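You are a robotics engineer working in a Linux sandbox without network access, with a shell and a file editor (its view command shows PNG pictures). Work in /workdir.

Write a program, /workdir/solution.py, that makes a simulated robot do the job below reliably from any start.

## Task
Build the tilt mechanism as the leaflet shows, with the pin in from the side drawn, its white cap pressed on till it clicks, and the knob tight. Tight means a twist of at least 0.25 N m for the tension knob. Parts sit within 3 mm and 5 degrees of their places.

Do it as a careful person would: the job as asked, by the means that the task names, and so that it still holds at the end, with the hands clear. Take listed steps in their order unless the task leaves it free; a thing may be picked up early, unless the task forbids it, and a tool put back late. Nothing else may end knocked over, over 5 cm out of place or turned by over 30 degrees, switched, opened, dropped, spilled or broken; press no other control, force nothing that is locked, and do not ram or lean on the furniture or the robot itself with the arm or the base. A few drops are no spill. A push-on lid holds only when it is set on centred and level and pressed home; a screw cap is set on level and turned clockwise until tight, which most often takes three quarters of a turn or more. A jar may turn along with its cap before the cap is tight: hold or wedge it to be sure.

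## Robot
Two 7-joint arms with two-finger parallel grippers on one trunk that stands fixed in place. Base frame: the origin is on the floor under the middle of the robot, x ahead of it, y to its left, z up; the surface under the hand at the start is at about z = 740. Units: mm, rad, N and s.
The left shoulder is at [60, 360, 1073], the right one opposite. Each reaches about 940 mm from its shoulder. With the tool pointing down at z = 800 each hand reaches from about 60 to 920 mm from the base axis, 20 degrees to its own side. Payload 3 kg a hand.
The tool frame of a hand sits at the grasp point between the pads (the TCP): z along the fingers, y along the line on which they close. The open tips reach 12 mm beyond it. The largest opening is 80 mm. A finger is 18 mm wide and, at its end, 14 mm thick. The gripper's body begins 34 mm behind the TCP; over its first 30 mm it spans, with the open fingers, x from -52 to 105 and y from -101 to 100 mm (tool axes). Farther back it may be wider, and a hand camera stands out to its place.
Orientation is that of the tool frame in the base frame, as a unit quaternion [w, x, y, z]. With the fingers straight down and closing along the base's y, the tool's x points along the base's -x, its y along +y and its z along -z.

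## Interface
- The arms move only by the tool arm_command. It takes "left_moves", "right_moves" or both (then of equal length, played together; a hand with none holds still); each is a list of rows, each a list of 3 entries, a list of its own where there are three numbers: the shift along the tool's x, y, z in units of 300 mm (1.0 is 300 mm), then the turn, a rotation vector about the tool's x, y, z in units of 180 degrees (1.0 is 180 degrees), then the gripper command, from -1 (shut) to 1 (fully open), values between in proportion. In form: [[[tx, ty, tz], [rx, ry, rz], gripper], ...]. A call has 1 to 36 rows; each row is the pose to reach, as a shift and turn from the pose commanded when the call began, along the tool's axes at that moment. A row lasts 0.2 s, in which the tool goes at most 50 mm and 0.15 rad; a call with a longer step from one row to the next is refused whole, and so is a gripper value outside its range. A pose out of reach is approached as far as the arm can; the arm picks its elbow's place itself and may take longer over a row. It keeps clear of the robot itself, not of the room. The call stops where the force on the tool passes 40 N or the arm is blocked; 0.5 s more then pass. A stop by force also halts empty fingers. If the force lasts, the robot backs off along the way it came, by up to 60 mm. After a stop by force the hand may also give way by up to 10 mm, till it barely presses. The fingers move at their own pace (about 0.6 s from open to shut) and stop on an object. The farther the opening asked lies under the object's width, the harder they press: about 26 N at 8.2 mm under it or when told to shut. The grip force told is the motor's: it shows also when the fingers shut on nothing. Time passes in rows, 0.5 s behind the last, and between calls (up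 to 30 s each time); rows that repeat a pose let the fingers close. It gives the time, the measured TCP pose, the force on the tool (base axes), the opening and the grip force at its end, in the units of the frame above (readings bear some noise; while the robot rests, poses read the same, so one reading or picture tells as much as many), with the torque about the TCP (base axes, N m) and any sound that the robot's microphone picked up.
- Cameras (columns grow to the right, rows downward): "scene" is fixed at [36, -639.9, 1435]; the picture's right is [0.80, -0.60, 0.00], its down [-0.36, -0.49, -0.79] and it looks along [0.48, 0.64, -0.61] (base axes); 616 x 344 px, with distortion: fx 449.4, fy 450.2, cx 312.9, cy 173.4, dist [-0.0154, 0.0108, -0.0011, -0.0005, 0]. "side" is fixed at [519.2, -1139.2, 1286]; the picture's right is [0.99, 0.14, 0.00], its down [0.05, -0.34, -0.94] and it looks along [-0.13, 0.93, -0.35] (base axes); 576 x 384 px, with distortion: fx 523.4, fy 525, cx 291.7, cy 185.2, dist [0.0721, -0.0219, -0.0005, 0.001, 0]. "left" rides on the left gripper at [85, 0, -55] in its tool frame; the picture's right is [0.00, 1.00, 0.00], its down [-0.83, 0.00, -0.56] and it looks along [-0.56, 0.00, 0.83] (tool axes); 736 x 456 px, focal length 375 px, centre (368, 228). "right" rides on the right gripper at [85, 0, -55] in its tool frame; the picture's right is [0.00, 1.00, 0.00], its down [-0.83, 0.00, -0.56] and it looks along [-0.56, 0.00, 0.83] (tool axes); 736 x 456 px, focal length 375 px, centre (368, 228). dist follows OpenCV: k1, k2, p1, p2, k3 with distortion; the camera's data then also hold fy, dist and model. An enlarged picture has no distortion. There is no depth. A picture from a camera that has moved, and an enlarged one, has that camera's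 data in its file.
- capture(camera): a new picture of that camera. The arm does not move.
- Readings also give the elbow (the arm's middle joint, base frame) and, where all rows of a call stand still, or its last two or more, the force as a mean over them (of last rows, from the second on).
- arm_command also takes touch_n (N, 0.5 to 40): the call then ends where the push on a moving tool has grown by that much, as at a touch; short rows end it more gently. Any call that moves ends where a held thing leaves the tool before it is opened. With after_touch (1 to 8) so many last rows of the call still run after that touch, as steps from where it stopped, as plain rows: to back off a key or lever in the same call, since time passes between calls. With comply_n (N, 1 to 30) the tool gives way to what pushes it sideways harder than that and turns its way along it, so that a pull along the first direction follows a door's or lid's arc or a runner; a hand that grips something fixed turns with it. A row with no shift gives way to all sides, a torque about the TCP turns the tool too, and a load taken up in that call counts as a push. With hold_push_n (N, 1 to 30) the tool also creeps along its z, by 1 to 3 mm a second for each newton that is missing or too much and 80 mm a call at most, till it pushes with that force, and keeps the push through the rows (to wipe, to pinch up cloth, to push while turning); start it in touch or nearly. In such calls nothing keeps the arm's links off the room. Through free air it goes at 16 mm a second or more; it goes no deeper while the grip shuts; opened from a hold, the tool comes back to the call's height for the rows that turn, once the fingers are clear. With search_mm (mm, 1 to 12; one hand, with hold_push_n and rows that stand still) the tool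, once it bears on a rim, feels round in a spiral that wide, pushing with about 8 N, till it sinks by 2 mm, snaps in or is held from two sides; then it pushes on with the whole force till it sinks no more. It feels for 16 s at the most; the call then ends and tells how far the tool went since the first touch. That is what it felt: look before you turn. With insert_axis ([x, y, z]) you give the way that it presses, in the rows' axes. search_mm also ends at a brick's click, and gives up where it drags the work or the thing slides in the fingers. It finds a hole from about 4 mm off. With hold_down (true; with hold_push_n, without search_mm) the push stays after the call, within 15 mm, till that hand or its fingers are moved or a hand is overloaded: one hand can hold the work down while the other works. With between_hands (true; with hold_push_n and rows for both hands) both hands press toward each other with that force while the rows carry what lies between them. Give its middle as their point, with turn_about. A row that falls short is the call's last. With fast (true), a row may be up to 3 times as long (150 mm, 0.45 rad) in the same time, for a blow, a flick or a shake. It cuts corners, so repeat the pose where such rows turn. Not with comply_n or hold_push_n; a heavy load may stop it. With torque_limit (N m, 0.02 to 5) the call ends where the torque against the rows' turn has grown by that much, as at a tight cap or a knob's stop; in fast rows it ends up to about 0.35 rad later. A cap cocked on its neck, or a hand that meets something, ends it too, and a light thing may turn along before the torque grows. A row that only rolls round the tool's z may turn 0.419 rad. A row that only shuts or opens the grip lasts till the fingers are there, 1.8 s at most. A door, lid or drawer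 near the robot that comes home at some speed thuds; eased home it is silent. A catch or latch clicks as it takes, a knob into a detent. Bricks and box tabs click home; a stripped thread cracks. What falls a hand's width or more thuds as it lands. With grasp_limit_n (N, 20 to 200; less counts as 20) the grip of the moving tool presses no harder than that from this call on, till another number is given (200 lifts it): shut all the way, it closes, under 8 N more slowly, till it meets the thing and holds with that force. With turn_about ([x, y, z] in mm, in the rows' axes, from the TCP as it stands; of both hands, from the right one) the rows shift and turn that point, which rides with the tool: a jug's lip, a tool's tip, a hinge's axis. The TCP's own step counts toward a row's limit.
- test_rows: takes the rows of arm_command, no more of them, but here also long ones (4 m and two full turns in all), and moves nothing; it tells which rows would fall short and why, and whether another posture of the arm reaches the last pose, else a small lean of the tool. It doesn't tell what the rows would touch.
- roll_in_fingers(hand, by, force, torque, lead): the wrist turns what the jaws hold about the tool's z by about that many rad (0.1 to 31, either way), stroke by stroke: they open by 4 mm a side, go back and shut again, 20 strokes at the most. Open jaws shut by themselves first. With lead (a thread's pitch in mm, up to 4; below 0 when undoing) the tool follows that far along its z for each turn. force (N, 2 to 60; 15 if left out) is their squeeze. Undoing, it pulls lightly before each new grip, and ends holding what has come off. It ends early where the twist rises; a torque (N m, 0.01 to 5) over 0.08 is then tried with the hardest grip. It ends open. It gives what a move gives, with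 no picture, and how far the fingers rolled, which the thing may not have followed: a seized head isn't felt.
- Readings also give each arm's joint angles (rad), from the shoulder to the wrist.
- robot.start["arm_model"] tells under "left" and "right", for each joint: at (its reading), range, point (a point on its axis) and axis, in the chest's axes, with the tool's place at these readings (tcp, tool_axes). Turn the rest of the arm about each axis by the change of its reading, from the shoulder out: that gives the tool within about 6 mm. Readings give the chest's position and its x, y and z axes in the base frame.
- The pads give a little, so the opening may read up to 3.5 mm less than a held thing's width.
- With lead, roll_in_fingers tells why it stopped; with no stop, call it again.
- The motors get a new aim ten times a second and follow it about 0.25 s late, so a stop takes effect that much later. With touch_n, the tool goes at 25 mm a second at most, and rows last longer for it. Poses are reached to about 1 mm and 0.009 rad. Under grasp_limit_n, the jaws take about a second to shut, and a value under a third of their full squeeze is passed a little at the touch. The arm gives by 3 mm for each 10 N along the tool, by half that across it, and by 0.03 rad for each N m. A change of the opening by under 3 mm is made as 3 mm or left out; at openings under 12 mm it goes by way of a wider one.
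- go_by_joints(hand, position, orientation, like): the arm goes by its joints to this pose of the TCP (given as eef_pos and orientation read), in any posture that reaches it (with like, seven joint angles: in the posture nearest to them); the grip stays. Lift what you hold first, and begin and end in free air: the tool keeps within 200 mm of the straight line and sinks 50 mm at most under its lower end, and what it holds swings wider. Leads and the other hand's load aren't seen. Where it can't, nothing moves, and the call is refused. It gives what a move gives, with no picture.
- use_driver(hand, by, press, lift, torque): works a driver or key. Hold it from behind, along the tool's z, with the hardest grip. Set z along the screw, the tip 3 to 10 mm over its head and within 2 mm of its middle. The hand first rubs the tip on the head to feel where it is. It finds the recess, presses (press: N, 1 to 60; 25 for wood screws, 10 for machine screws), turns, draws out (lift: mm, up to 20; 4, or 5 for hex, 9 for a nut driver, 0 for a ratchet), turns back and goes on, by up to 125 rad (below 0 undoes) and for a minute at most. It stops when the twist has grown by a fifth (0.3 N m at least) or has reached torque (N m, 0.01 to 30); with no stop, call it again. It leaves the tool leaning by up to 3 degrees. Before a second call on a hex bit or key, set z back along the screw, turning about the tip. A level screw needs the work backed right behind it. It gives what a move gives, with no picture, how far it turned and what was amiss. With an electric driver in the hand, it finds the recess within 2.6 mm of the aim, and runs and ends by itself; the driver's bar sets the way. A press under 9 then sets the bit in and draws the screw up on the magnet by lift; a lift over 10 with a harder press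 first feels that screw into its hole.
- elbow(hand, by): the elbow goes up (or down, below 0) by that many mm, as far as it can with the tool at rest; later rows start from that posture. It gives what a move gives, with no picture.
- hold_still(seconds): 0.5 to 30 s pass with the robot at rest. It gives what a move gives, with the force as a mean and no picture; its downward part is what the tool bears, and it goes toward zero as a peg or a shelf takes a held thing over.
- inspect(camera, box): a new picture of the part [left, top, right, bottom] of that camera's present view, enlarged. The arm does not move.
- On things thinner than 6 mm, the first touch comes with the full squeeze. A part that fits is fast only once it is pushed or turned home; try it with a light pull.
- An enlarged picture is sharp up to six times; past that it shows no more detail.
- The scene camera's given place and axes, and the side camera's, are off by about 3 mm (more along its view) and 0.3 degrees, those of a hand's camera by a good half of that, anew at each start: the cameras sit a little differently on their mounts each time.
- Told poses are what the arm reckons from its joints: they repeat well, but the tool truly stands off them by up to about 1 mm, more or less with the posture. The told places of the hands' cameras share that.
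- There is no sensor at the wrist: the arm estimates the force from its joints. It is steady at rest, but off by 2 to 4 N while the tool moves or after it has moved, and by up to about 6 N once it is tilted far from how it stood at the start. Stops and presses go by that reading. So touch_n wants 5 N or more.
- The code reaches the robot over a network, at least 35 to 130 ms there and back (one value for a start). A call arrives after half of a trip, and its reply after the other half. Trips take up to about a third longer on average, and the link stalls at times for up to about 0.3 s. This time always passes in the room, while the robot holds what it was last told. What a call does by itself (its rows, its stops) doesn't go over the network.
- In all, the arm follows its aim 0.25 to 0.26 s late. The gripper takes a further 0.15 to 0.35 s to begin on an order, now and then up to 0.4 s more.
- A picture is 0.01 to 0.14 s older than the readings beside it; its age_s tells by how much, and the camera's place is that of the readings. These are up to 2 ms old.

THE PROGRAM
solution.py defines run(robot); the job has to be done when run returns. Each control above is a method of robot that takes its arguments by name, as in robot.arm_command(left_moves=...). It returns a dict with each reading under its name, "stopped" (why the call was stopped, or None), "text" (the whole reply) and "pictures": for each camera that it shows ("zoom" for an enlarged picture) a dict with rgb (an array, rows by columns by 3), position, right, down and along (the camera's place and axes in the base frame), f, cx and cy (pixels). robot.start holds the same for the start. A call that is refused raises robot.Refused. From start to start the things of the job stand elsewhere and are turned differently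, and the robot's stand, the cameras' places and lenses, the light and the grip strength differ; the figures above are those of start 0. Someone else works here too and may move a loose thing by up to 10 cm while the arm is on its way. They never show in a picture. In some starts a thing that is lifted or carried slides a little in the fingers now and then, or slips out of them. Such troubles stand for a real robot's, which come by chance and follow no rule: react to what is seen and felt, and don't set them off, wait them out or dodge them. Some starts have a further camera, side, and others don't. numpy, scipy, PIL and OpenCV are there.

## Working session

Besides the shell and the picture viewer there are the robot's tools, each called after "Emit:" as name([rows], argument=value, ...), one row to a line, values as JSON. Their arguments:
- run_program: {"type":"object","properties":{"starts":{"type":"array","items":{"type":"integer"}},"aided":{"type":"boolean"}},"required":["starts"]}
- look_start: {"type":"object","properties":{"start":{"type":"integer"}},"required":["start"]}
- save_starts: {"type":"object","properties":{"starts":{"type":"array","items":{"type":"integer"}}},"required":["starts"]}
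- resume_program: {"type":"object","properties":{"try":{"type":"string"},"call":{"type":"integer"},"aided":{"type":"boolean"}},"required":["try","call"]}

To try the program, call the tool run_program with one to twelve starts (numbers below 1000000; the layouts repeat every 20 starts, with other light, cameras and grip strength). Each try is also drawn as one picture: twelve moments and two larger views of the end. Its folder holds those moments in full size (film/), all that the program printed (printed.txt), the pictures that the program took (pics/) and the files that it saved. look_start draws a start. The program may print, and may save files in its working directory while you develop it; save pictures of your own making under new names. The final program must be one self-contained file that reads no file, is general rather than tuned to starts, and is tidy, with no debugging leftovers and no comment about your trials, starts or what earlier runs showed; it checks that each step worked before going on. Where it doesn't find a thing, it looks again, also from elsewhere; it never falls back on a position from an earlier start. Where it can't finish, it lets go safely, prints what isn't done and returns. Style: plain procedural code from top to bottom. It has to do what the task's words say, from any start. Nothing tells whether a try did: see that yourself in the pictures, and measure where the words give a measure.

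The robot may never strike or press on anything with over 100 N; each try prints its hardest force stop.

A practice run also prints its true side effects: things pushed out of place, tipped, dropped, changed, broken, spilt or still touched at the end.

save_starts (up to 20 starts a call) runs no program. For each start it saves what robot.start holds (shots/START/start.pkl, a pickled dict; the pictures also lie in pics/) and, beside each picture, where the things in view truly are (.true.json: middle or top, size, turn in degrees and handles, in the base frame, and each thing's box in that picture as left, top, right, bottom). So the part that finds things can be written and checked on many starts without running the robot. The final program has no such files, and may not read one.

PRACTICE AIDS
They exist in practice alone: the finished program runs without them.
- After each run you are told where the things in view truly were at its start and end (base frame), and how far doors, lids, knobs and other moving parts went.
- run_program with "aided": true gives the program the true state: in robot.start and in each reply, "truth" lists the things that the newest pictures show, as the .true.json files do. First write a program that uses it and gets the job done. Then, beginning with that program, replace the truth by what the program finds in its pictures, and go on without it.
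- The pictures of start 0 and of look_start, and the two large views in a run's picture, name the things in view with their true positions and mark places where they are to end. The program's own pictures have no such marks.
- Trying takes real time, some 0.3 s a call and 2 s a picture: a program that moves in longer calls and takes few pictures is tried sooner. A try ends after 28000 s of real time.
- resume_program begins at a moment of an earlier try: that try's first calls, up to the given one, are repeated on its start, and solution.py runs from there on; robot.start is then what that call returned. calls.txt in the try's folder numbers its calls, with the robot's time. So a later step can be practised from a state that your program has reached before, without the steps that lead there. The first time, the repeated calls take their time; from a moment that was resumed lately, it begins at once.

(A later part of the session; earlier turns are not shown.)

```bash
cd /workdir && cat p1_geom.py p2_parts.py
```

```text
import re
from types import SimpleNamespace

import cv2
import numpy as np
from scipy.spatial import cKDTree
from scipy.spatial.transform import Rotation

PI = np.pi


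# ---------------------------------------------------------------- poses (4 x 4, mm and rad)

def pose(at=(0, 0, 0), turn=(0, 0, 0)):
    T = np.eye(4)
    T[:3, :3] = cv2.Rodrigues(np.array(turn, float))[0]
    T[:3, 3] = at
    return T


def flat(x, y, z, yaw=0.0):
    return pose((x, y, z), (0, 0, yaw))


def inv(T):
    return np.linalg.inv(T)


def apply(T, points):
    return np.asarray(points, float) @ T[:3, :3].T + T[:3, 3]


def six(T):
    """Shift and rotation vector of a pose."""
    return np.r_[T[:3, 3], Rotation.from_matrix(T[:3, :3]).as_rotvec()]


def yaw_of(T):
    return np.arctan2(T[1, 0], T[0, 0])


def level(T):
    return flat(*T[:3, 3], yaw_of(T))


def shifted(T, by):
    return pose(by) @ T


def at_height(T, z):
    return shifted(T, (0, 0, z - T[2, 3]))


def down(at, yaw=0.0, tilt=0.0):
    """A tool pose with the fingers down and the camera looking toward yaw; tilt raises the camera."""
    return flat(*at, yaw) @ pose(turn=(0, tilt, 0)) @ pose(turn=(0, PI, 0))


def apart(A, B):
    """How far two poses are apart, in mm, with a radian counted as 80."""
    return length(six(inv(A) @ B) * (1, 1, 1, 80, 80, 80))


def wrap(angle):
    return (angle + PI) % (2 * PI) - PI


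def length(v):
    return np.linalg.norm(v, axis=-1)


# ---------------------------------------------------------------- shapes

def circle(r, gap=1.5):
    a = np.linspace(0, 2 * PI, max(16, int(2 * PI * r / gap)), endpoint=False)
    return r * np.c_[np.cos(a), np.sin(a)]


def rectangle(x0, x1, y0, y1):
    return [(x0, y0), (x1, y0), (x1, y1), (x0, y1)]


def rounded(corners, r):
    """A polygon with its corners rounded off."""
    corners, out = np.array(corners, float), []
    for a, b, c in zip(np.roll(corners, 1, 0), corners, np.roll(corners, -1, 0)):
        u, v = (a - b) / length(a - b), (c - b) / length(c - b)
        cut = r / np.tan(np.arccos(u @ v) / 2)
        out += [b + cut * ((1 - t) ** 2 * u + t ** 2 * v) for t in np.linspace(0, 1, 7)]
    return np.array(out)


def trace(line, z, gap):
    """Evenly spaced points, each with its direction, along a closed line at height z."""
    line = np.r_[line, line[:1]]
    run = np.r_[0, np.cumsum(length(np.diff(line, axis=0)))]
    s = np.linspace(0, run[-1], max(16, int(run[-1] / gap)), endpoint=False) + gap / 2
    a, b = (np.c_[np.interp(t, run, line[:, 0]), np.interp(t, run, line[:, 1]), t * 0 + z] for t in (s, s + 0.01))
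    return np.c_[a, (b - a) / np.maximum(length(b - a), 1e-9)[:, None]]


def solid(section, heights, edges, at):
    """A body for hiding tests: its section as a bitmap of 8 cells to the mm, a little shrunk."""
    low = section.min(0) - 1
    cells = np.zeros(((section.max(0) + 1 - low) * 8).astype(int)[::-1], np.uint8)
    cv2.fillPoly(cells, [np.round((section - low) * 8 * 16).astype(np.int32)], 1, shift=4)
    return dict(cells=cv2.erode(cells, np.ones((5, 5))), low=low, heights=heights, section=section,
                edges=np.concatenate(edges), at=at, back=inv(at))


def prism(outline, z0, z1, at=np.eye(4), gap=2.0, holes=(), scales=(1, 1)):
    outline = np.array(outline, float)
    edges = [trace(line * scale, z, gap) for line in (outline, *holes) for z, scale in zip((z0, z1), scales)]
    if len(outline) <= 8:
        edges += [[[x, y, z, 0, 0, 1]] for x, y in outline for z in np.arange(z0 + gap / 2, z1, gap)]
    return solid(outline * min(scales), (z0, z1), edges, at)


def lathe(profile, at=np.eye(4), gap=1.5):
    """A turned body; the profile (radius, height) runs counterclockwise from its underside."""
    profile = np.array(profile, float)
    edges = [trace(circle(r, 0.3), z, gap) for r, z in profile if r > 0]
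    body = solid(profile, None, edges, at)
    if profile[0, 0] == 0:
        body = solid(np.r_[profile, profile[::-1] * (-1, 1)], None, edges, at)
    return dict(body, profile=profile, gap=gap)


def coil(radius, wire, turns, heights):
    """A spring, whose wire is at these heights after these turns; a thin tube stands in for hiding tests."""
    t = np.arange(0, turns[-1], 0.02)
    line = np.c_[radius * np.cos(2 * PI * t), radius * np.sin(2 * PI * t), np.interp(t, turns, heights)]
    along = np.gradient(line, axis=0)
    rows = np.c_[line, along / length(along)[:, None]]
    tube = rectangle(radius - wire / 2, radius + wire / 2, heights[0], heights[-1] - 1)
    return dict(solid(np.array(tube), None, [rows], np.eye(4)), wire=wire)


def outline_rows(body, eye):
    """The points and directions of a body's edges, and of the lines where it curves out of the eye's sight."""
    rows, side, away = [body["edges"]], np.arctan2(eye[1], eye[0]), length(eye[:2])
    if body["heights"]:
        return rows[0]
    if "wire" in body:
        out = np.cross(rows[0][:, 3:], eye - rows[0][:, :3])
        out = np.c_[out * body["wire"] / length(out)[:, None], out * 0]
        return np.r_[rows[0] + out, rows[0] - out]
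    for (r0, z0), (r1, z1) in zip(body["profile"], body["profile"][1:]):
        if z1 - z0 < 2 or min(r0, r1) == 0:
            continue
        cosine = (r0 + (r1 - r0) / (z1 - z0) * (eye[2] - z0)) / max(away, 1e-6)
        if abs(cosine) < 1:
            t = np.arange(body["gap"] / 2, z1 - z0, body["gap"])[:, None] / (z1 - z0)
            for a in (side + np.arccos(cosine), side - np.arccos(cosine)):
                p, q = (np.array([r * np.cos(a), r * np.sin(a), z]) for r, z in ((r0, z0), (r1, z1)))
                rows.append(np.c_[p + t * (q - p), np.tile((q - p) / length(q - p), (len(t), 1))])
    return np.concatenate(rows)


def cloud(shape, T):
    return np.concatenate([apply(T @ body["at"], body["edges"][::2, :3]) for body in shape])


def inside(shape, points):
    """Which of the points, given in the shape's frame, lie within it."""
    hit = np.zeros(len(points), bool)
    for body in shape:
        p = apply(body["back"], points)
        if body["heights"]:
            near = np.flatnonzero((p[:, 2] > body["heights"][0] + 0.15) & (p[:, 2] < body["heights"][1] - 0.15))
            q = p[near, :2]
        else:
            near, q = np.arange(len(p)), np.c_[np.hypot(p[:, 0], p[:, 1]), p[:, 2]]
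        q = (q - body["low"]) * 8 + 0.5
        rows, cols = body["cells"].shape
        ok = (q[:, 0] > 0) & (q[:, 1] > 0) & (q[:, 0] < cols) & (q[:, 1] < rows)
        hit[near[ok]] |= body["cells"][q[ok, 1].astype(int), q[ok, 0].astype(int)] > 0
    return hit


# ---------------------------------------------------------------- fitting a shape to pictures

def project(view, points):
    p = apply(view["back"], points)
    return p[..., :2] / np.maximum(p[..., 2:], 1.0) * view["f"] + view["centre"]


def make_view(picture, shift=(0, 0, 0)):
    """A picture with its camera's pose, moved by shift."""
    T = np.eye(4)
    T[:3, :3] = Rotation.from_matrix(np.array([picture[k] for k in ("right", "down", "along")]).T).as_matrix()
    T[:3, 3] = np.add(picture["position"], shift)
    rgb = np.asarray(picture["rgb"], np.float32)
    return dict(T=T, back=inv(T), f=picture["f"], centre=np.array([picture["cx"], picture["cy"]]) - 0.5,
                size=np.array(rgb.shape[1::-1]), soft=cv2.GaussianBlur(rgb, (0, 0), 0.8), hand=[])


def silhouette(view, things, margin):
    """The pixels of a view that these shapes, each with its pose, cover, and so many pixels round them."""
    mask = np.zeros(view["size"][::-1], np.uint8)
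    for shape, T in things:
        for body in shape:
            line = cv2.convexHull(project(view, cloud([body], T)).astype(np.int32))
            if body["heights"] and np.ptp(body["heights"]) < 4:
                face = np.insert(body["section"], 2, body["heights"][1], axis=1)
                line = project(view, apply(T @ body["at"], face)).astype(np.int32)
            cv2.polylines(cv2.fillPoly(mask, [line], 1), [line], True, 1, 2 * margin)
    return mask > 0


def visible_edges(view, shape, T, others=()):
    """The edge points of a shape at pose T that the view shows, in the shape's frame."""
    eye, rows = apply(inv(T), view["T"][:3, 3]), []
    for body in shape:
        e = outline_rows(body, apply(body["back"], eye))
        rows.append(np.c_[apply(body["at"], e[:, :3]), e[:, 3:] @ body["at"][:3, :3].T])
    rows = np.concatenate(rows)
    uv = project(view, apply(T, rows[:, :3]))
    rows = rows[((uv > 3) & (uv < view["size"] - 4)).all(1)]
    ray = (eye - rows[:, :3]) / length(eye - rows[:, :3])[:, None]
    seen = np.abs((ray * rows[:, 3:]).sum(1)) < 0.97
    steps = np.r_[0.5, 1:40:1.2, 40:150:2.5]
    for thing, at in [(shape, T), *others]:
        k = np.flatnonzero(seen)
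        path = rows[k, None, :3] + steps[:, None] * ray[k, None]
        seen[k] = ~inside(thing, apply(inv(at) @ T, path.reshape(-1, 3))).reshape(len(k), len(steps)).any(1)
    for thing, at in view["hand"]:
        k = np.flatnonzero(seen)
        path = eye - np.minimum(np.arange(56, 220, 2.0), length(eye - rows[k, :3])[:, None])[..., None] * ray[k, None]
        seen[k] = ~inside(thing, apply(inv(at) @ T, path.reshape(-1, 3))).reshape(path.shape[:2]).any(1)
    return rows[seen]


def measure_edges(view, rows, T, reach):
    """For each edge point: how the pose moves it across the edge, and the offsets (mm) and
    weights of the strongest edges that the picture has within reach of it."""
    points = apply(T, rows[:, :3])
    uv = project(view, points)
    along = project(view, apply(T, rows[:, :3] + 0.1 * rows[:, 3:])) - uv
    along /= length(along)[:, None]
    across = along[:, ::-1] * (1, -1)
    scale = view["f"] / apply(view["back"], points)[:, 2]
    moves = [project(view, apply(T @ pose(d[:3], d[3:]), rows[:, :3])) - uv for d in np.eye(6) * 1e-3]
    slope = np.stack([(m * across).sum(1) for m in moves], 1) * 1e3 / scale[:, None]
    s = np.arange(-int(reach * np.median(scale)) - 4, int(reach * np.median(scale)) + 5)
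    line = uv[:, None] + s[:, None] * across[:, None]
    tone = sum(cv2.remap(view["soft"], (line + t * along[:, None]).astype(np.float32), None, cv2.INTER_LINEAR,
                         borderMode=cv2.BORDER_REPLICATE) for t in (-3, -1.5, 0, 1.5, 3)) / 5
    step = length(tone[:, 2:] - tone[:, :-2])
    a, b, c = step[:, :-2], step[:, 1:-1], step[:, 2:]
    contrast = b / (tone[:, 2:-2].mean(2) + 30)
    peak = np.where((b >= a) & (b > c), contrast, 0)
    best = np.argsort(-peak, 1)[:, :5]
    offset = s[2:-2] + 0.5 * (c - a) / np.maximum(2 * b - a - c, 1e-6)
    offset, peak = np.take_along_axis(offset, best, 1), np.take_along_axis(peak, best, 1)
    noise = np.clip(3 * np.median(contrast), 0.03, 0.1)
    weight = peak ** 4 / (peak ** 4 + noise ** 4) * np.sqrt(peak / np.maximum(peak[:, :1], 1e-6))
    return slope, np.where(peak > 0, offset, 0) / scale[:, None], weight, np.maximum(0.1, 0.6 / scale)


def fit(views, shape, guess, slack, others=(), reach=4.0):
    """The pose near the guess that lays the shape's edges on those of the views, the share of its edge points
    found there, and their number. slack: how far the guess may be off, along and about the shape's axes."""
    T, slack, share = guess, np.maximum(slack, 1e-5), 0.0
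    for stage, span in enumerate((reach, max(reach / 2.5, 1.2), 1.0)):
        found = [(view, visible_edges(view, shape, T, others)) for view in views]
        found = [measure_edges(view, rows, T, span) for view, rows in found if len(rows) > 10]
        if not found:
            return guess, 0.0, 0
        slope, offset, weight, sharp = (np.concatenate(x) for x in zip(*found))
        off = six(inv(guess) @ T)
        spread = np.minimum(slack, span / 2 / np.maximum(np.abs(slope).max(0), 1e-6))
        tries = np.random.default_rng(stage).normal(size=(12 if stage == 0 else 3, 6)) * spread
        tries[0] = 0
        for blur in np.r_[np.geomspace(span / 3, 0.08, 12), 0, 0, 0]:
            width = np.maximum(blur, sharp)[:, None]
            miss = offset - (tries @ slope.T)[..., None]
            match = weight * np.exp(-0.5 * (miss / width) ** 2)
            pull = match / (match.sum(2, keepdims=True) + 0.1) / (4 * width ** 2)
            normal = np.einsum("kn,ni,nj->kij", pull.sum(2), slope, slope, optimize=True) + np.diag(slack ** -2.0)
            push = (pull * miss).sum(2) @ slope - (off + tries) / slack ** 2
            tries = tries + 1.3 * np.linalg.solve(normal, push[..., None])[..., 0]
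        best = np.argmax(np.log(match.sum(2) + 0.1).sum(1) / 4 - 0.5 * (((off + tries) / slack) ** 2).sum(1))
        T = T @ pose(tries[best, :3], tries[best, 3:])
        share = ((np.abs(miss[best]) < 2.5 * width) & (weight > 0.3)).any(1).sum() / max(len(weight), 50)
    return T, float(share), len(weight)


# ---------------------------------------------------------------- the parts and the hand

ACROSS = pose(turn=(PI / 2, 0, 0))      # a section drawn in x and z, extruded toward -y
ALONG = pose(turn=(0, PI / 2, 0))       # a turned body whose axis is x
TABLE, MAT = 740.0, 3.0
BOLT_X, BOLT_TOP, PEGS_X, PIVOT_Z, CHEEK_Y = 50.0, 96.0, (79.0, -66.0), 28.0, 30.0


def plate_shape():
    ear = np.array([(95, 40), (100, 68), (68, 72), (50, 40)], float)
    outline = rounded(np.r_[ear, ear[::-1] * (-1, 1), -ear, ear[::-1] * (1, -1)], 9.8)
    slots = [circle(4, 0.5) * (1.38, 1) + (x, y) for x in (-83, 83) for y in (-57, 57)]
    cheek = [(-56, 3.9), (56, 3.9), (56, 17.8), (20.1, 43.8), (-20.1, 43.8), (-56, 17.8)]
    bore = [circle(4.75, 0.3) + (0, PIVOT_Z)]
    posts = [lathe([(0, 3.9), (4, 3.9), (4, top - 1), (3, top), (0, top)], flat(x, 0, 0))
             for x, top in ((PEGS_X[0], 12.9), (PEGS_X[1], 12.9), (BOLT_X, BOLT_TOP))]
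    return [prism(outline, 0, 3.9, gap=3, holes=slots), prism(cheek, 26.5, CHEEK_Y, ACROSS, holes=bore),
            prism(cheek, -CHEEK_Y, -26.5, ACROSS, holes=bore), *posts]


def knob_shape():
    a = np.linspace(0, 2 * PI, 120, endpoint=False)
    star = (24.3 + 2.67 * np.cos(6 * a))[:, None] * np.c_[np.cos(a), np.sin(a)]
    return [prism(star, 11, 25, gap=1.5, scales=(0.968, 1)), prism(star, 25, 28, gap=1.5, scales=(1, 0.888)),
            lathe([(0, 0), (12.05, 0), (13.08, 11), (0, 11)])]


def finger_shape():
    """The finger on the tool's +y side, with its pad's face in y = 0."""
    face = [(-8.6, -5.4), (8.6, -5.4), (8.6, 9.5), (6.3, 11.8), (-6.3, 11.8), (-8.6, 9.5)]
    shank = [(8.4, -5.4), (14.4, -5.4), (25.4, -21.9), (25.4, -34), (16.9, -34), (16.9, -21.9)]
    return [prism(face, -9.5, 0, ACROSS, gap=1), prism(face, -14.4, -9.5, ACROSS, gap=1),
            prism(shank, -9.75, 9.75, flat(0, 0, 0, PI / 2) @ ACROSS, gap=1)]


FINGER = finger_shape()
SHAPES = {
    "plate": plate_shape(),
    "stop": [lathe([(4.6, 0), (12, 0), (12, 10), (5.6, 10), (4.6, 8.95)], gap=1)],
    "housing": [prism(rectangle(-80, 92, -25.5, 25.5), 0, 27.5, holes=[circle(4.6, 0.3) + (BOLT_X, 0)]),
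                prism(circle(4.8, 0.3) + (0, 14), -25.5, 25.5, ACROSS, gap=1.5),
                lathe([(13.8, 27.5), (19.85, 27.5), (18, 60), (13.8, 60)], flat(-45, 0, 0))],
    "pin": [lathe([(0, -14), (8, -14), (9, -13), (9, 0), (4, 0), (4, 70.8), (2.8, 72), (0, 72)], ALONG, gap=1)],
    "cap": [lathe([(0, -17), (7.8, -17), (9, -15.8), (9, 0), (5.75, 0), (4.3, -1.45), (4.3, -11), (0, -11)], ALONG,
                  gap=1)],
    "cup": [lathe([(4.5, 0), (20, 0), (20, 11), (17.95, 11), (16.75, 9.8), (16.75, 3), (4.5, 3)])],
    "spring": [coil(13.45, 2.45, (0, 0.8, 4.7, 5.5), (2.5, 4.6, 35.4, 37.5))],
    "cover": [lathe([(20, 0), (24.4, 0), (21.9, 27), (4.45, 27), (4.45, 25), (18, 25)])],
    "knob": knob_shape(),
}
CRADLES = {
    "pin": [prism(rectangle(-25, 89, -20, 20), -30, -19), prism(rectangle(5, 65, -9, 9), -19, -3)],
    "cap": [prism(rectangle(-28.5, 11.5, -24, 24), -29, -18), prism(rectangle(-15, -2, -13, 13), -18, -5)],
}
BOUNDS = {name: np.percentile(cloud(shape, np.eye(4)), (0, 100), axis=0).T for name, shape in SHAPES.items()}
MIDDLES = {name: bounds.mean(1) for name, bounds in BOUNDS.items()}

# Colours as log(red / green), log(blue / green) and log(brightness), against the bare table.
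COLOURS = dict(table=(0, 0, 0), dark=(0.02, 0.06, -0.7), red=(0.77, -0.25, -0.3), blue=(-0.09, 0.17, -0.35),
               gold=(0.23, -0.7, -0.15), wood=(0.25, -0.33, -0.2), green=(-0.1, -0.1, -0.05), white=(0.04, -0.04, 0.5))


def looks(colour, outline, heights, yaws=1, middle=(0, 0, 0), alike=(0,), least=1.15):
    """How a thing shows from above: an outline of one colour between two heights, to be tried at so many yaws;
    where that outline's middle is in the thing's frame; the turns that leave it much the same; the least score."""
    return SimpleNamespace(colour=colour, outline=np.array(outline, float), heights=heights, yaws=yaws, least=least,
                           middle=pose(middle), alike=[pose(middle, (0, 0, a)) @ inv(pose(middle)) for a in alike])


LOOKS = {   # the pin and the cap are told by their wooden cradles
    "mat": looks("green", rectangle(-130, 130, -110, 110), [MAT], 36, least=0.8),
    "plate": looks("dark", SHAPES["plate"][0]["section"], [MAT + 2], 45, alike=(0, PI)),
    "stop": looks("red", circle(12), [0, 10]),
    "housing": looks("blue", rectangle(-86, 86, -25.5, 25.5), [0, 27], 45, (6, 0, 0), (0, PI)),
    "pin": looks("wood", rectangle(-57, 57, -20, 20), [0, 11], 36, (32, 0, -30), (0, PI), 1.0),
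    "cap": looks("wood", rectangle(-20, 20, -24, 24), [0, 11], 18, (-8.5, 0, -29), np.arange(4) * PI / 2, 0.95),
    "cup": looks("gold", circle(20), [0, 11]),
    "spring": looks("gold", circle(16), [2, 38], alike=np.arange(8) * PI / 4),
    "cover": looks("dark", circle(23), [0, 27]),
    "knob": looks("dark", circle(24), [12, 27], alike=np.arange(3) * PI / 9),
}
UPSIDE_DOWN = {name: [pose(2 * MIDDLES[name], (PI, 0, 0)) @ T for T in LOOKS[name].alike] for name in ("cup", "cover", "knob")}
PITCHES = {     # how far a part that has fallen may lie tipped about its y
    "plate": [0], "housing": [0], "pin": [0.07], "cap": [-PI / 2, 0, PI / 2],
    **{name: np.arange(3) * PI / 4 for name in ("stop", "spring")}, **{name: np.arange(5) * PI / 4 for name in UPSIDE_DOWN}}
HUBS = dict(MIDDLES, pin=(-7, 0, 0))       # where a part is thick enough to be taken, however it lies


def handling(width, force, folds, grips, entry=0.0, drop=0.0):
    """How a part is held: its width, the squeeze, its symmetry about the upright, and tool poses in its frame,
    the best first; how far from its seat it first meets the others, and how far above the seat it is let go."""
    return SimpleNamespace(width=width, force=force, grips=grips, entry=entry, drop=drop,
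                           folds=[flat(0, 0, 0, 2 * PI * k / folds) for k in range(folds)])


def leaning(height, tilts=(0, -0.15, -0.3)):
    return [down((0, 0, height), 0, tilt) for tilt in tilts]


PARTS = {
    "plate": handling(60, 200, 1, [down((-15, 0, 33)), down((3, 0, 33), PI)]),
    "stop": handling(24, 20, 24, leaning(15, (0, 0.18, -0.15, -0.3)), 9),
    "housing": handling(37, 200, 1, [down((-45, 0, 54), yaw) for yaw in (-PI / 2, PI / 2)], 82),
    "pin": handling(18, 20, 1, [down((-14, 0, 4), 0, -0.33)], 72),
    "cap": handling(18, 20, 1, [down((-14.5, 0, 8.5), 0, -0.33)], 11.5),
    "cup": handling(40, 20, 24, leaning(15), 54.5, 9),
    "spring": handling(32, 20, 24, leaning(34), 51.5),
    "cover": handling(45, 20, 24, leaning(22), 35.3),
    "knob": handling(46, 20, 6, leaning(24), 2),
}
SEATS = {   # in the plate's frame, whose x points to the bolt's end
    "stops": [flat(x, 0, 4) for x in PEGS_X],
    "housing": flat(0, 0, 14),
    "pin": flat(0, CHEEK_Y, PIVOT_Z - 0.3, -PI / 2),
    "cap": flat(0, -CHEEK_Y - 0.5, PIVOT_Z - 0.7, PI / 2),
    "cup": flat(BOLT_X, 0, 41.5),
    "spring": flat(BOLT_X, 0, 44.5),
    "cover": flat(BOLT_X, 0, 60.7),
    "knob": flat(BOLT_X, 0, 94.6),
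}
KNOB_HOME_Z, THREAD_PITCH = 87.7, 1.25


def hand_boxes(shut, wide):
    """Boxes (x, y and z ranges, in the tool's frame) round the hand, with the jaws between these openings."""
    a, b = shut / 2, wide / 2
    finger = np.array([(-8.6, 8.6, a, b + 14.4, -6, 12), (-10, 10, a + 8, b + 25.5, -34, -6)])
    body = [(-18, 18, -100, 100, -70, -34), (-27, 27, -100, 100, -100, -70), (-52, -28, -16, 16, -80, -44),
            (72, 108, -13, 13, -81, -49), (29, 84, -13, 13, -94, -74), (-55, 55, -55, 55, -260, -94)]
    return np.r_[finger, finger[:, [0, 1, 3, 2, 4, 5]] * (1, 1, -1, -1, 1, 1), body]
```

```bash
cd /workdir && cat p3_arm.py p4_find.py
```

```text
# ---------------------------------------------------------------- moving and looking

SHOULDER = {"left": np.array([60.0, 360, 1073]), "right": np.array([60.0, -360, 1073])}
SIDE = {"left": 1, "right": -1}
OTHER = {"left": "right", "right": "left"}
state = SimpleNamespace()


class Setback(Exception):
    """A step did not work and may be tried again."""


def call(control, **arguments):
    try:
        reply = getattr(state.robot, control)(**arguments)
    except state.robot.Refused as why:
        raise Setback(f"{control} was refused: {why}")
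    state.reading = {**state.reading, **reply}
    state.clicked |= bool(re.search("heard.*(snap|click)", reply["text"]))
    return reply


def tool(hand):
    w, x, y, z = state.reading[hand + "_orientation"]
    return pose(state.reading[hand + "_eef_pos"], Rotation.from_quat([x, y, z, w]).as_rotvec())


def opening(hand):
    return state.reading[hand + "_opening"]


def wrist_turn(hand, T):
    """The yaw at the middle of the wrist's range for a tool pose, and the pose's yaw from there."""
    x, y, _ = T[:3, 3] - 207 * T[:3, 2] - SHOULDER[hand]
    middle = np.arctan2(y, x) - SIDE[hand] * PI / 4
    return middle, wrap(np.arctan2(-T[0, 1], T[1, 1]) - middle)


def wrist(hand, T):
    """The distance from shoulder to wrist at a tool pose, and the height of the wrist's underside."""
    out = apply(inv(T), SHOULDER[hand]) * (1, 1, 0)
    out /= length(out)
    middle, axle = apply(T, 88 * out - (0, 0, 207)), T[:3, :3] @ np.cross(out, (0, 0, 1))
    return length(middle - SHOULDER[hand]), middle[2] - 55 - 100 * abs(axle[2])


def posture(hand, goal):
    """The joint angles for a tool pose with the elbow upright, or None where the arm has none."""
    arm = {key: np.array(value, float) for key, value in state.reading["arm_model"][hand].items()}
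    middle, turn = wrist_turn(hand, goal)
    q = np.array([-SIDE[hand] * middle - PI / 4, 0.3, 0, 2.0, 0, 0.8, SIDE[hand] * turn - PI / 4])
    for _ in range(12):
        T, axes, points = pose(state.reading["chest position"]), [], []
        for point, axis, angle in zip(arm["point"], arm["axis"], q - arm["at"]):
            axes.append(T[:3, :3] @ axis)
            points.append(apply(T, point))
            T = T @ pose(point, axis * angle) @ pose(-point)
        at, R = apply(T, arm["tcp"]), T[:3, :3] @ arm["tool_axes"].T
        miss = np.r_[goal[:3, 3] - at, 200 * np.cross(R.T, goal[:3, :3].T).sum(0)]
        if length(miss) < 1:
            spare = np.minimum(q - arm["range"][:, 0], arm["range"][:, 1] - q)
            return q if (spare > (0.12, 0.12, 0.12, 0.03, 0.12, 0.12, 0.12)).all() else None
        slope = np.c_[np.cross(axes, at - np.array(points)), 400 * np.array(axes)] * (np.arange(7) != 2)[:, None]
        q += np.clip(np.linalg.solve(slope @ slope.T + np.eye(7), slope @ miss), -0.5, 0.5)
    return None


def way(hand, start, goal, step=40.0):
    """Poses from start to goal, on a straight line and round the way that the wrist can turn."""
    a, b = (sum(wrist_turn(hand, T)) for T in (start, goal))
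    lean = flat(0, 0, 0, -a) @ start
    bend = six(inv(lean) @ flat(0, 0, 0, -b) @ goal)[3:]
    shift = goal[:3, 3] - start[:3, 3]
    count = int(max(length(shift) / step, np.hypot(b - a, length(bend)) / min(0.13, step / 150))) + 1
    poses = []
    for t in np.arange(1, count + 1) / count:
        T = flat(0, 0, 0, a + t * (b - a)) @ lean @ pose(turn=t * bend)
        T[:3, 3] = start[:3, 3] + t * shift
        poses.append(T)
    return poses


def commanded(hand):
    """The pose that rows count from: the last aim, blended with the reading unless the arm fell short."""
    off = 0.4 * six(inv(state.aim[hand]) @ tool(hand))
    return state.aim[hand] @ pose(off[:3], off[3:]) if apart(state.aim[hand], tool(hand)) < 2.5 else tool(hand)


def row(hand, step):
    """The row for a step, which is a pose in the tool's frame."""
    return [list(six(step)[:3] / 300), list(six(step)[3:] / PI), state.jaws[hand] / 40 - 1]


def follow(ways, **options):
    """Take one hand or both through their lists of poses. Tells why the move was cut short, or None."""
    count = max(map(len, ways.values()))
    for first in range(0, count, 14):
        rows = {}
        for hand, poses in ways.items():
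            start, poses = commanded(hand), (poses + poses[-1:] * count)[first:min(first + 14, count)]
            if apart(start, poses[0]) > 65:
                return "out of reach"
            rows[hand + "_moves"], state.aim[hand] = [row(hand, inv(start) @ T) for T in poses], poses[-1]
        stopped = call("arm_command", **rows, **options)["stopped"]
        for hand in ways:
            check_hold(hand)
        if stopped:
            return stopped
    return None


def move(goals, step=40.0, **options):
    """Move one hand or both straight to their goals. Tells why the move was cut short, or None."""
    return follow({hand: way(hand, commanded(hand), goal, step) for hand, goal in goals.items()}, **options)


def go(hand, goal, within=3.0, step=40.0, **options):
    """Move through free air, and correct until the tool is within so many mm of the goal."""
    for _ in range(4):
        stopped = move({hand: goal}, step, **options)
        if stopped:
            raise Setback(f"the {hand} hand was stopped: {stopped}")
        if apart(tool(hand), goal) < within:
            return
    if apart(tool(hand), goal) > within + 3:
        raise Setback(f"the {hand} hand falls short")


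def creep(hand, goal, within=3.0):
    """Go slowly, stopping at a touch."""
    go(hand, goal, within, 20, touch_n=12)


def set_jaws(hand, width, force=200):
    state.jaws[hand] = float(np.clip(width, 0, 80))
    call("arm_command", grasp_limit_n=force, **{hand + "_moves": [row(hand, np.eye(4))] * 2})


def check_hold(hand):
    """Notice that a part has left the fingers."""
    if hand in state.held and opening(hand) < PARTS[state.held[hand].name].width - 8:
        held = state.held.pop(hand)
        state.slipped[held.name] = hand, tool(hand) @ held.pose
        raise Setback(f"the {held.name} has slipped out of the fingers")


def fingers(width):
    """Both fingers, in the tool's frame."""
    return [dict(body, at=T @ body["at"], back=body["back"] @ inv(T))
            for T in (flat(0, width / 2, 0), flat(0, -width / 2, 0, PI)) for body in FINGER]


def in_hand(hand):
    """The shape and pose of a hand's fingers, and of what they hold."""
    held = [state.held[hand]] if hand in state.held else []
    return [(fingers(opening(hand)), tool(hand))] + [(SHAPES[part.name], tool(hand) @ part.pose) for part in held]


def calibrate(hand):
    """Find where a hand's camera truly sits, from where it shows the hand's own fingers."""
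    view = make_view(call("capture", camera=hand)["pictures"][hand])
    T, share, _ = fit([view], fingers(opening(hand)), tool(hand), [2.5, 1.5, 2.5, 0.002, 0.001, 0.002], reach=6)
    if share > state.cameras[hand].share:
        state.cameras[hand] = SimpleNamespace(
            share=share, mount=inv(tool(hand)) @ view["T"], shift=-six(inv(tool(hand)) @ T)[:3], f=view["f"],
            centre=view["centre"], size=view["size"])


def camera_view(hand):
    """The geometry of the view that a hand's camera has now."""
    return dict(vars(state.cameras[hand]), back=inv(tool(hand) @ state.cameras[hand].mount))


def look(hand, points=None):
    """A view from a hand's camera: the whole of it, or enlarged to the part that shows the points."""
    camera = state.cameras[hand]
    if points is None:
        picture = call("capture", camera=hand)["pictures"][hand]
    else:
        uv = np.clip(project(camera_view(hand), points), 0, camera.size)
        size = camera.size * np.clip((np.ptp(uv, axis=0) / camera.size).max(), 1 / 6, 1)
        low = np.clip((uv.min(0) + uv.max(0) - size) / 2, 0, camera.size - size)
        picture = call("inspect", camera=hand, box=[int(v) for v in np.r_[low, low + size]])["pictures"]["zoom"]
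    view = make_view(picture, tool(hand)[:3, :3] @ camera.shift)
    view["hand"] = in_hand(hand)
    return view


# ---------------------------------------------------------------- finding things on the table

CELL, CORNER, CELLS = 3.0, np.array([150.0, -650.0]), (334, 467)     # a grid over the table, x by y
SURE = 0.55                                                         # the share of edges that makes a match
VIEWPOINTS = [(620, 190, 0.4), (450, 190, 0.4), (690, 230, 0.2), (540, 320, 0.4), (380, 290, 0.4), (680, 130, 0.4),
              (530, 130, 0.2)]                                       # x, y to the hand's own side, tilt
LABEL = {colour: number for number, colour in enumerate(COLOURS)}


def colour_map(view, grey):
    """The label of the nearest colour for each pixel, given the table's grey; -1 where the hand hides it."""
    r, g, b = np.moveaxis(np.log((view["soft"] + 4) / (grey + 4)), 2, 0)
    tone = np.stack([r - g, b - g, (r + g + b) / 3], 2)
    labels = np.argmin([length((tone - colour) / (1, 1, 5)) for colour in COLOURS.values()], 0).astype(np.float32)
    labels[silhouette(view, view["hand"], 10)] = -1
    return labels


def footprint(view, colour, heights):
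    """Over the grid: 1 where the view shows the colour at all of these heights, -1 where not, 0 where it can't tell."""
    lens, layers = np.r_[np.c_[np.eye(2) * view["f"], view["centre"]], [[0, 0, 1]]], []
    for z in heights:
        cell_to_pixel = lens @ view["back"][:3] @ [[0, CELL, CORNER[0]], [CELL, 0, CORNER[1]], [0, 0, TABLE + z], [0, 0, 1]]
        seen = cv2.warpPerspective(view["labels"], cell_to_pixel, CELLS[::-1], borderValue=-1,
                                   flags=cv2.INTER_NEAREST | cv2.WARP_INVERSE_MAP)
        layers.append(np.where(seen == LABEL[colour], 1, np.where(seen < 0, 0, -1)))
    return np.min(layers, 0).astype(np.float32)


def note_leaflet(view):
    """Place the leaflet: it leans back from the near edge of the cells that most views show white."""
    state.white += footprint(view, "white", [0])
    cells = cv2.blur(np.float32(state.white > 0), (15, 15)) > 0.4
    columns = np.flatnonzero(cells.any(0))[::4]
    foot = np.c_[CORNER + CELL * np.c_[cells.argmax(0)[columns], columns], np.full(len(columns), TABLE)]
    state.leaflet = (foot[:, None] + np.arange(0, 270, 12)[:, None] * (0.7, 0, 1)).reshape(-1, 3)


def blank_leaflet(view):
    """Take the leaflet with its drawings out of a view's labels."""
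    points = state.leaflet[apply(view["back"], state.leaflet)[:, 2] > 60]
    if len(points):
        cv2.fillConvexPoly(view["labels"], cv2.convexHull(project(view, points).astype(np.int32)), -1)


def sightings(view, name):
    """Rough poses, each after its score, at which the view shows the colour and the outline of a thing."""
    sign = LOOKS[name]
    cells = cv2.GaussianBlur(footprint(view, sign.colour, sign.heights), (0, 0), 0.7)
    half = int(length(sign.outline).max() / CELL) + 5
    marked = np.argwhere(cells > 0.5)
    if len(marked) < 10:
        return []
    low, high = np.maximum(marked.min(0) - half, 0), marked.max(0) + half
    yaws, scores, found = np.linspace(0, PI, sign.yaws, endpoint=False), [], []
    for yaw in yaws:
        corners = (sign.outline @ flat(0, 0, 0, yaw)[:2, :2].T / CELL + half)[:, ::-1]
        body = cv2.fillPoly(np.zeros((2 * half + 1,) * 2, np.float32), [np.round(corners * 16).astype(np.int32)], 1, shift=4)
        core, rim = cv2.erode(body, None), cv2.dilate(body, None, iterations=2) - body
        scores.append(cv2.filter2D(cells[low[0]:high[0], low[1]:high[1]], -1, core / core.sum() - rim / rim.sum(),
                                   borderType=cv2.BORDER_CONSTANT))
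    best = np.max(scores, 0)
    while len(found) < 3 and best.max() > sign.least:
        i, j = np.unravel_index(best.argmax(), best.shape)
        T = flat(*(CORNER + CELL * (low + (i, j))), 0, yaws[np.argmax([score[i, j] for score in scores])])
        found.append((best[i, j], at_height(T, ground(T)) @ inv(sign.middle)))
        cv2.circle(best, (int(j), int(i)), half, 0, -1)
    return found


def ground(T):
    """The height of the table, or of the mat where that lies under a pose."""
    return TABLE + MAT * any((np.abs(apply(inv(mat), T[:3, 3])[:2]) < (130, 110)).all() for mat in state.places["mat"])


def resting(name, T):
    """The pose of a part, moved down or up till the part stands on the ground."""
    return shifted(T, (0, 0, ground(T) - cloud(SHAPES[name], T)[:, 2].min()))


def settled(name, T):
    """A measured pose, made level where it nearly is; a pin or cap gets its z as near to up as it can be."""
    if name in CRADLES:
        T = level(T) @ pose(turn=(0, np.arctan2(-T[2, 0], length(T[:2, 0])), 0))
    return level(T) if T[2, 2] > np.cos(0.04) else T


def middle_of(name, T):
    return apply(T, MIDDLES[name])[:2]


def known_at(at, within):
    """The known places of parts that have their middle near a point."""
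    return [T for name in SHAPES for T in state.places[name] if length(middle_of(name, T) - at) < within]


def covered(name, at):
    """Whether a point lies within the outline of a known part or cradle of another kind."""
    things = [(kind, T) for kind in SHAPES if kind not in CRADLES for T in state.places[kind]] + list(state.cradles.items())
    return any(cv2.pointPolygonTest(LOOKS[kind].outline.astype(np.float32),
                                    tuple(apply(inv(level(T) @ LOOKS[kind].middle), (*at, 0))[:2]), False) > 0
               for kind, T in things if kind != name)


def plate():
    return state.places["plate"][0]


def scenery():
    """The name and pose of each part that is known to be on the table or on the plate."""
    built = [(name, T @ seat) for T in state.places["plate"] for name, seat in state.built]
    return [(name, T) for name in SHAPES for T in state.places[name]] + built


def holder(name):
    """The hand that holds such a part, or None."""
    return next((hand for hand, held in state.held.items() if held.name == name), None)


def loose(name):
    """How many parts of a kind should be lying about."""
    return 1 + (name == "stop") - bool(holder(name)) - [kind for kind, _ in state.built].count(name)


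def missing():
    return [name for name in SHAPES if len(state.places[name]) < loose(name)]


def shape_of(hand, name):
    """The shape of a part; a rubber stop goes oval in the grip."""
    if name != "stop" or holder(name) != hand:
        return SHAPES[name]
    turn = pose(turn=six(state.held[hand].pose)[3:])
    oval = inv(turn) @ np.diag([1.005, (opening(hand) + 1) / PARTS[name].width, 1, 1]) @ turn
    return [dict(body, at=oval, back=inv(oval)) for body in SHAPES[name]]


def see(hand, name, guess, shift=1.5, tilt=0.004, spin=0.02, starts=(np.eye(4),), reach=4.0):
    """The pose of a part in a close view, and how well it matches. Each start is a pose from the guess."""
    shape, slack = shape_of(hand, name), [shift, shift, min(shift, 1.5), tilt, tilt, spin]
    if tilt > 0.04 or guess[2, 2] < np.cos(0.04):
        slack = [shift] * 3 + [max(tilt, 0.05)] * 3
    if name in CRADLES:
        slack[3] = 0
    elif name in ("stop", "cup", "cover"):
        slack[5] = 0
    elif name in ("spring", "knob") and len(starts) > 1:
        slack[5] = yaw_of(LOOKS[name].alike[1]) / 2
    points = np.concatenate([cloud(shape, guess @ start)[::3] for start in starts])
    view = look(hand, np.concatenate([points + side * (reach + 2) for side in np.r_[np.eye(3), -np.eye(3)]]))
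    view["hand"] = view["hand"][:1 if holder(name) == hand else 2]
    others = [(SHAPES[kind], T) for kind, T in scenery() if kind != name] + in_hand(OTHER[hand])
    others = [(thing, T) for thing, T in others if length((T - guess)[:3, 3]) < 150]
    matches = [fit([view], shape, guess @ start, slack, others, reach) for start in starts]
    return max(matches, key=lambda match: match[1] ** 3 * match[2])[:2]


def in_sight(view, point):
    """The pixel (row, column) at which a view shows a point, or None."""
    pixel = np.round(project(view, point)).astype(int)
    return tuple(pixel[::-1]) if ((pixel >= 0) & (pixel < view["size"])).all() else None


def is_match(view, name, T, share):
    """Whether a fit shows the part, and not merely an empty cradle."""
    pixel = in_sight(view, apply(T, HUBS[name]))
    return share > SURE and not (name in CRADLES and pixel and view["labels"][pixel] == LABEL["wood"])


def patches(view, name):
    """Points on the table behind those patches of a part's colour that nothing known accounts for, the largest first."""
    if name in CRADLES:
        pale = view["soft"].min(2)
        mask = (pale > 1.12 * cv2.medianBlur(pale.astype(np.uint8), 41)) & (view["labels"] != LABEL["green"])
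        known = [(SHAPES[kind][kind == "plate":], T) for kind, T in scenery()]
    else:
        mask = view["labels"] == LABEL[LOOKS[name].colour]
        known = [(SHAPES[kind], T) for kind, T in scenery() if LOOKS[kind].colour == LOOKS[name].colour]
    mask = np.uint8(mask & (view["labels"] >= 0) & ~silhouette(view, known, 4))
    mask = cv2.morphologyEx(cv2.morphologyEx(mask, cv2.MORPH_OPEN, None), cv2.MORPH_CLOSE, None, iterations=2)
    _, _, stats, pixels = cv2.connectedComponentsWithStats(mask)
    rays = np.insert((pixels - view["centre"]) / view["f"], 2, 1, axis=1) @ view["T"][:3, :3].T
    depths = (TABLE - view["T"][2, 3]) / rays[:, 2]
    areas = stats[:, cv2.CC_STAT_AREA] * (depths / view["f"]) ** 2 / np.sort(np.ptp(BOUNDS[name], axis=1))[1:].prod()
    points = view["T"][:3, 3] + depths[:, None] * rays
    off = points[:, :2] - state.places["mat"][0][:2, 3]
    likely = (depths > 0) & (areas > 0.12) & (areas < 3) & (off[:, 0] > -250) & (length(off) < 550)
    return points[likely][np.argsort(-areas[likely])][:3]


def tumbles(name, point, ray):
    """Poses in which a part may have come to lie, on the ground or on other things, along a ray that rises from a point."""
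    near = [(SHAPES[kind], inv(T)) for kind, T in scenery() if length(T[:3, 3] - point) < 150]
    for pitch in PITCHES[name]:
        for yaw in np.arange(24) * PI / 12:
            spin = flat(0, 0, 0, 4.6 * yaw * (name in ("spring", "knob")))
            T = flat(*point, yaw) @ pose(turn=(0, pitch, 0)) @ spin @ pose(-MIDDLES[name])
            outline = cloud(SHAPES[name], T)[::4]
            for up in np.arange(ground(T) - outline[:, 2].min(), 130, 4):
                if not any(inside(shape, apply(back, outline + up * ray)).mean() > 0.1 for shape, back in near):
                    break
            yield shifted(T, up * ray)


def notice_fallen(hand, view, name):
    """Look for a missing part in any pose."""
    for point in patches(view, name):
        ray = (view["T"][:3, 3] - point) / (view["T"][2, 3] - point[2])
        starts = [shifted(T, -point) for T in tumbles(name, point, ray)]
        T, share = see(hand, name, pose(point), 15, 0.2, starts=starts, reach=8)
        sunk = (resting(name, T) - T)[2, 3]
        if share > SURE - 0.15 and sunk < 15:
            T, share = see(hand, name, shifted(T, sunk * ray * (sunk > -10)), 2, 0.1, starts=LOOKS[name].alike)
            if is_match(view, name, T, share - 0.05) and not known_at(middle_of(name, T), 8):
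                return state.places[name].append(settled(name, T))


def notice(hand, early=False):
    """Enter in state.places what a whole view shows of loose parts where they were not known to be.
    Early views also place the leaflet; later ones also serve to look for parts that have fallen."""
    view = look(hand)
    view["labels"] = colour_map(view, state.grey.setdefault(hand, np.median(view["soft"].reshape(-1, 3), 0)))
    if early:
        note_leaflet(view)
    blank_leaflet(view)
    for score, T in sightings(view, "mat"):
        if score > state.mat_score:
            state.mat_score, state.places["mat"] = score, [T]
    seen = [(score, name, guess) for name in SHAPES if loose(name) for score, guess in sightings(view, name)]
    confirmed = [T for _, name, guess in seen for T in known_at(middle_of(name, guess), 12)]
    for _, name, guess in sorted(seen, key=lambda s: -s[0] - length(LOOKS[s[1]].outline).max() / 20):
        if known_at(middle_of(name, guess), 12) or covered(name, middle_of(name, guess)):
            continue
        T, share = see(hand, name, guess, 3, spin=0.08, starts=LOOKS[name].alike + UPSIDE_DOWN.get(name, []), reach=6)
        if not is_match(view, name, T, share) or known_at(middle_of(name, T), 12):
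            continue
        known, T = state.places[name], settled(name, T)
        stale = [k for k, old in enumerate(known) if not any(old is sure for sure in confirmed)]
        if len(known) < loose(name):
            known.append(T)
        elif stale:
            known[min(stale, key=lambda k: length(known[k][:2, 3] - T[:2, 3]))] = T
        confirmed.append(T)
        if name in CRADLES:
            state.cradles[name] = T
    if not early and state.places["mat"]:
        for name in missing():
            notice_fallen(hand, view, name)


def survey(at_least=0):
    """Look over the table from one viewpoint after another till every loose part is found."""
    for number, (x, y, tilt) in enumerate(VIEWPOINTS):
        if not missing() and state.places["mat"] and number >= at_least:
            return
        for hand in SIDE:
            rise(hand, 1060)
        move({hand: down((x, SIDE[hand] * y, 1060), 0, tilt) for hand in SIDE})
        for hand in SIDE:
            if state.cameras[hand].share < 0.65 and hand not in state.held:
                calibrate(hand)
            notice(hand, number < at_least)


def locate(name):
    """The known places of a kind of part, looked for afresh if there are none."""
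    if not state.places[name]:
        survey()
    if not state.places[name] or not state.places["mat"]:
        raise Setback(f"the {name} is nowhere to be seen")
    return state.places[name]


def check_plate(hand):
    """Measure where the plate is; where it has gone from its place, forget that and tell so."""
    T, share = see(hand, "plate", plate(), spin=0.012)
    if share < SURE:
        T, share = see(hand, "plate", plate(), 5, spin=0.06, reach=12)
    if share < SURE:
        state.places["plate"] = []
        raise Setback("the plate is not where it was")
    state.places["plate"] = [level(T)]


def check_grip(hand):
    """Measure how the held part sits in the fingers. Tells whether it could be made out."""
    held = state.held[hand]
    guess = tool(hand) @ held.pose
    T, share = see(hand, held.name, guess, tilt=0.03)
    if share < SURE + 0.1 or apart(T, guess) > 4:
        slides = [inv(held.pose) @ pose((x, 0, z), (0, pitch, 0)) @ held.pose
                  for x in (0, -6, 6) for z in (0, 7, 14) for pitch in (0, -0.15, 0.15, -0.3, 0.3)]
        T, share = see(hand, held.name, see(hand, held.name, guess, 4, 0.1, starts=slides, reach=7)[0], tilt=0.03)
    if share > SURE - 0.05:
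        held.pose = inv(tool(hand)) @ T
    return share > SURE - 0.05
```

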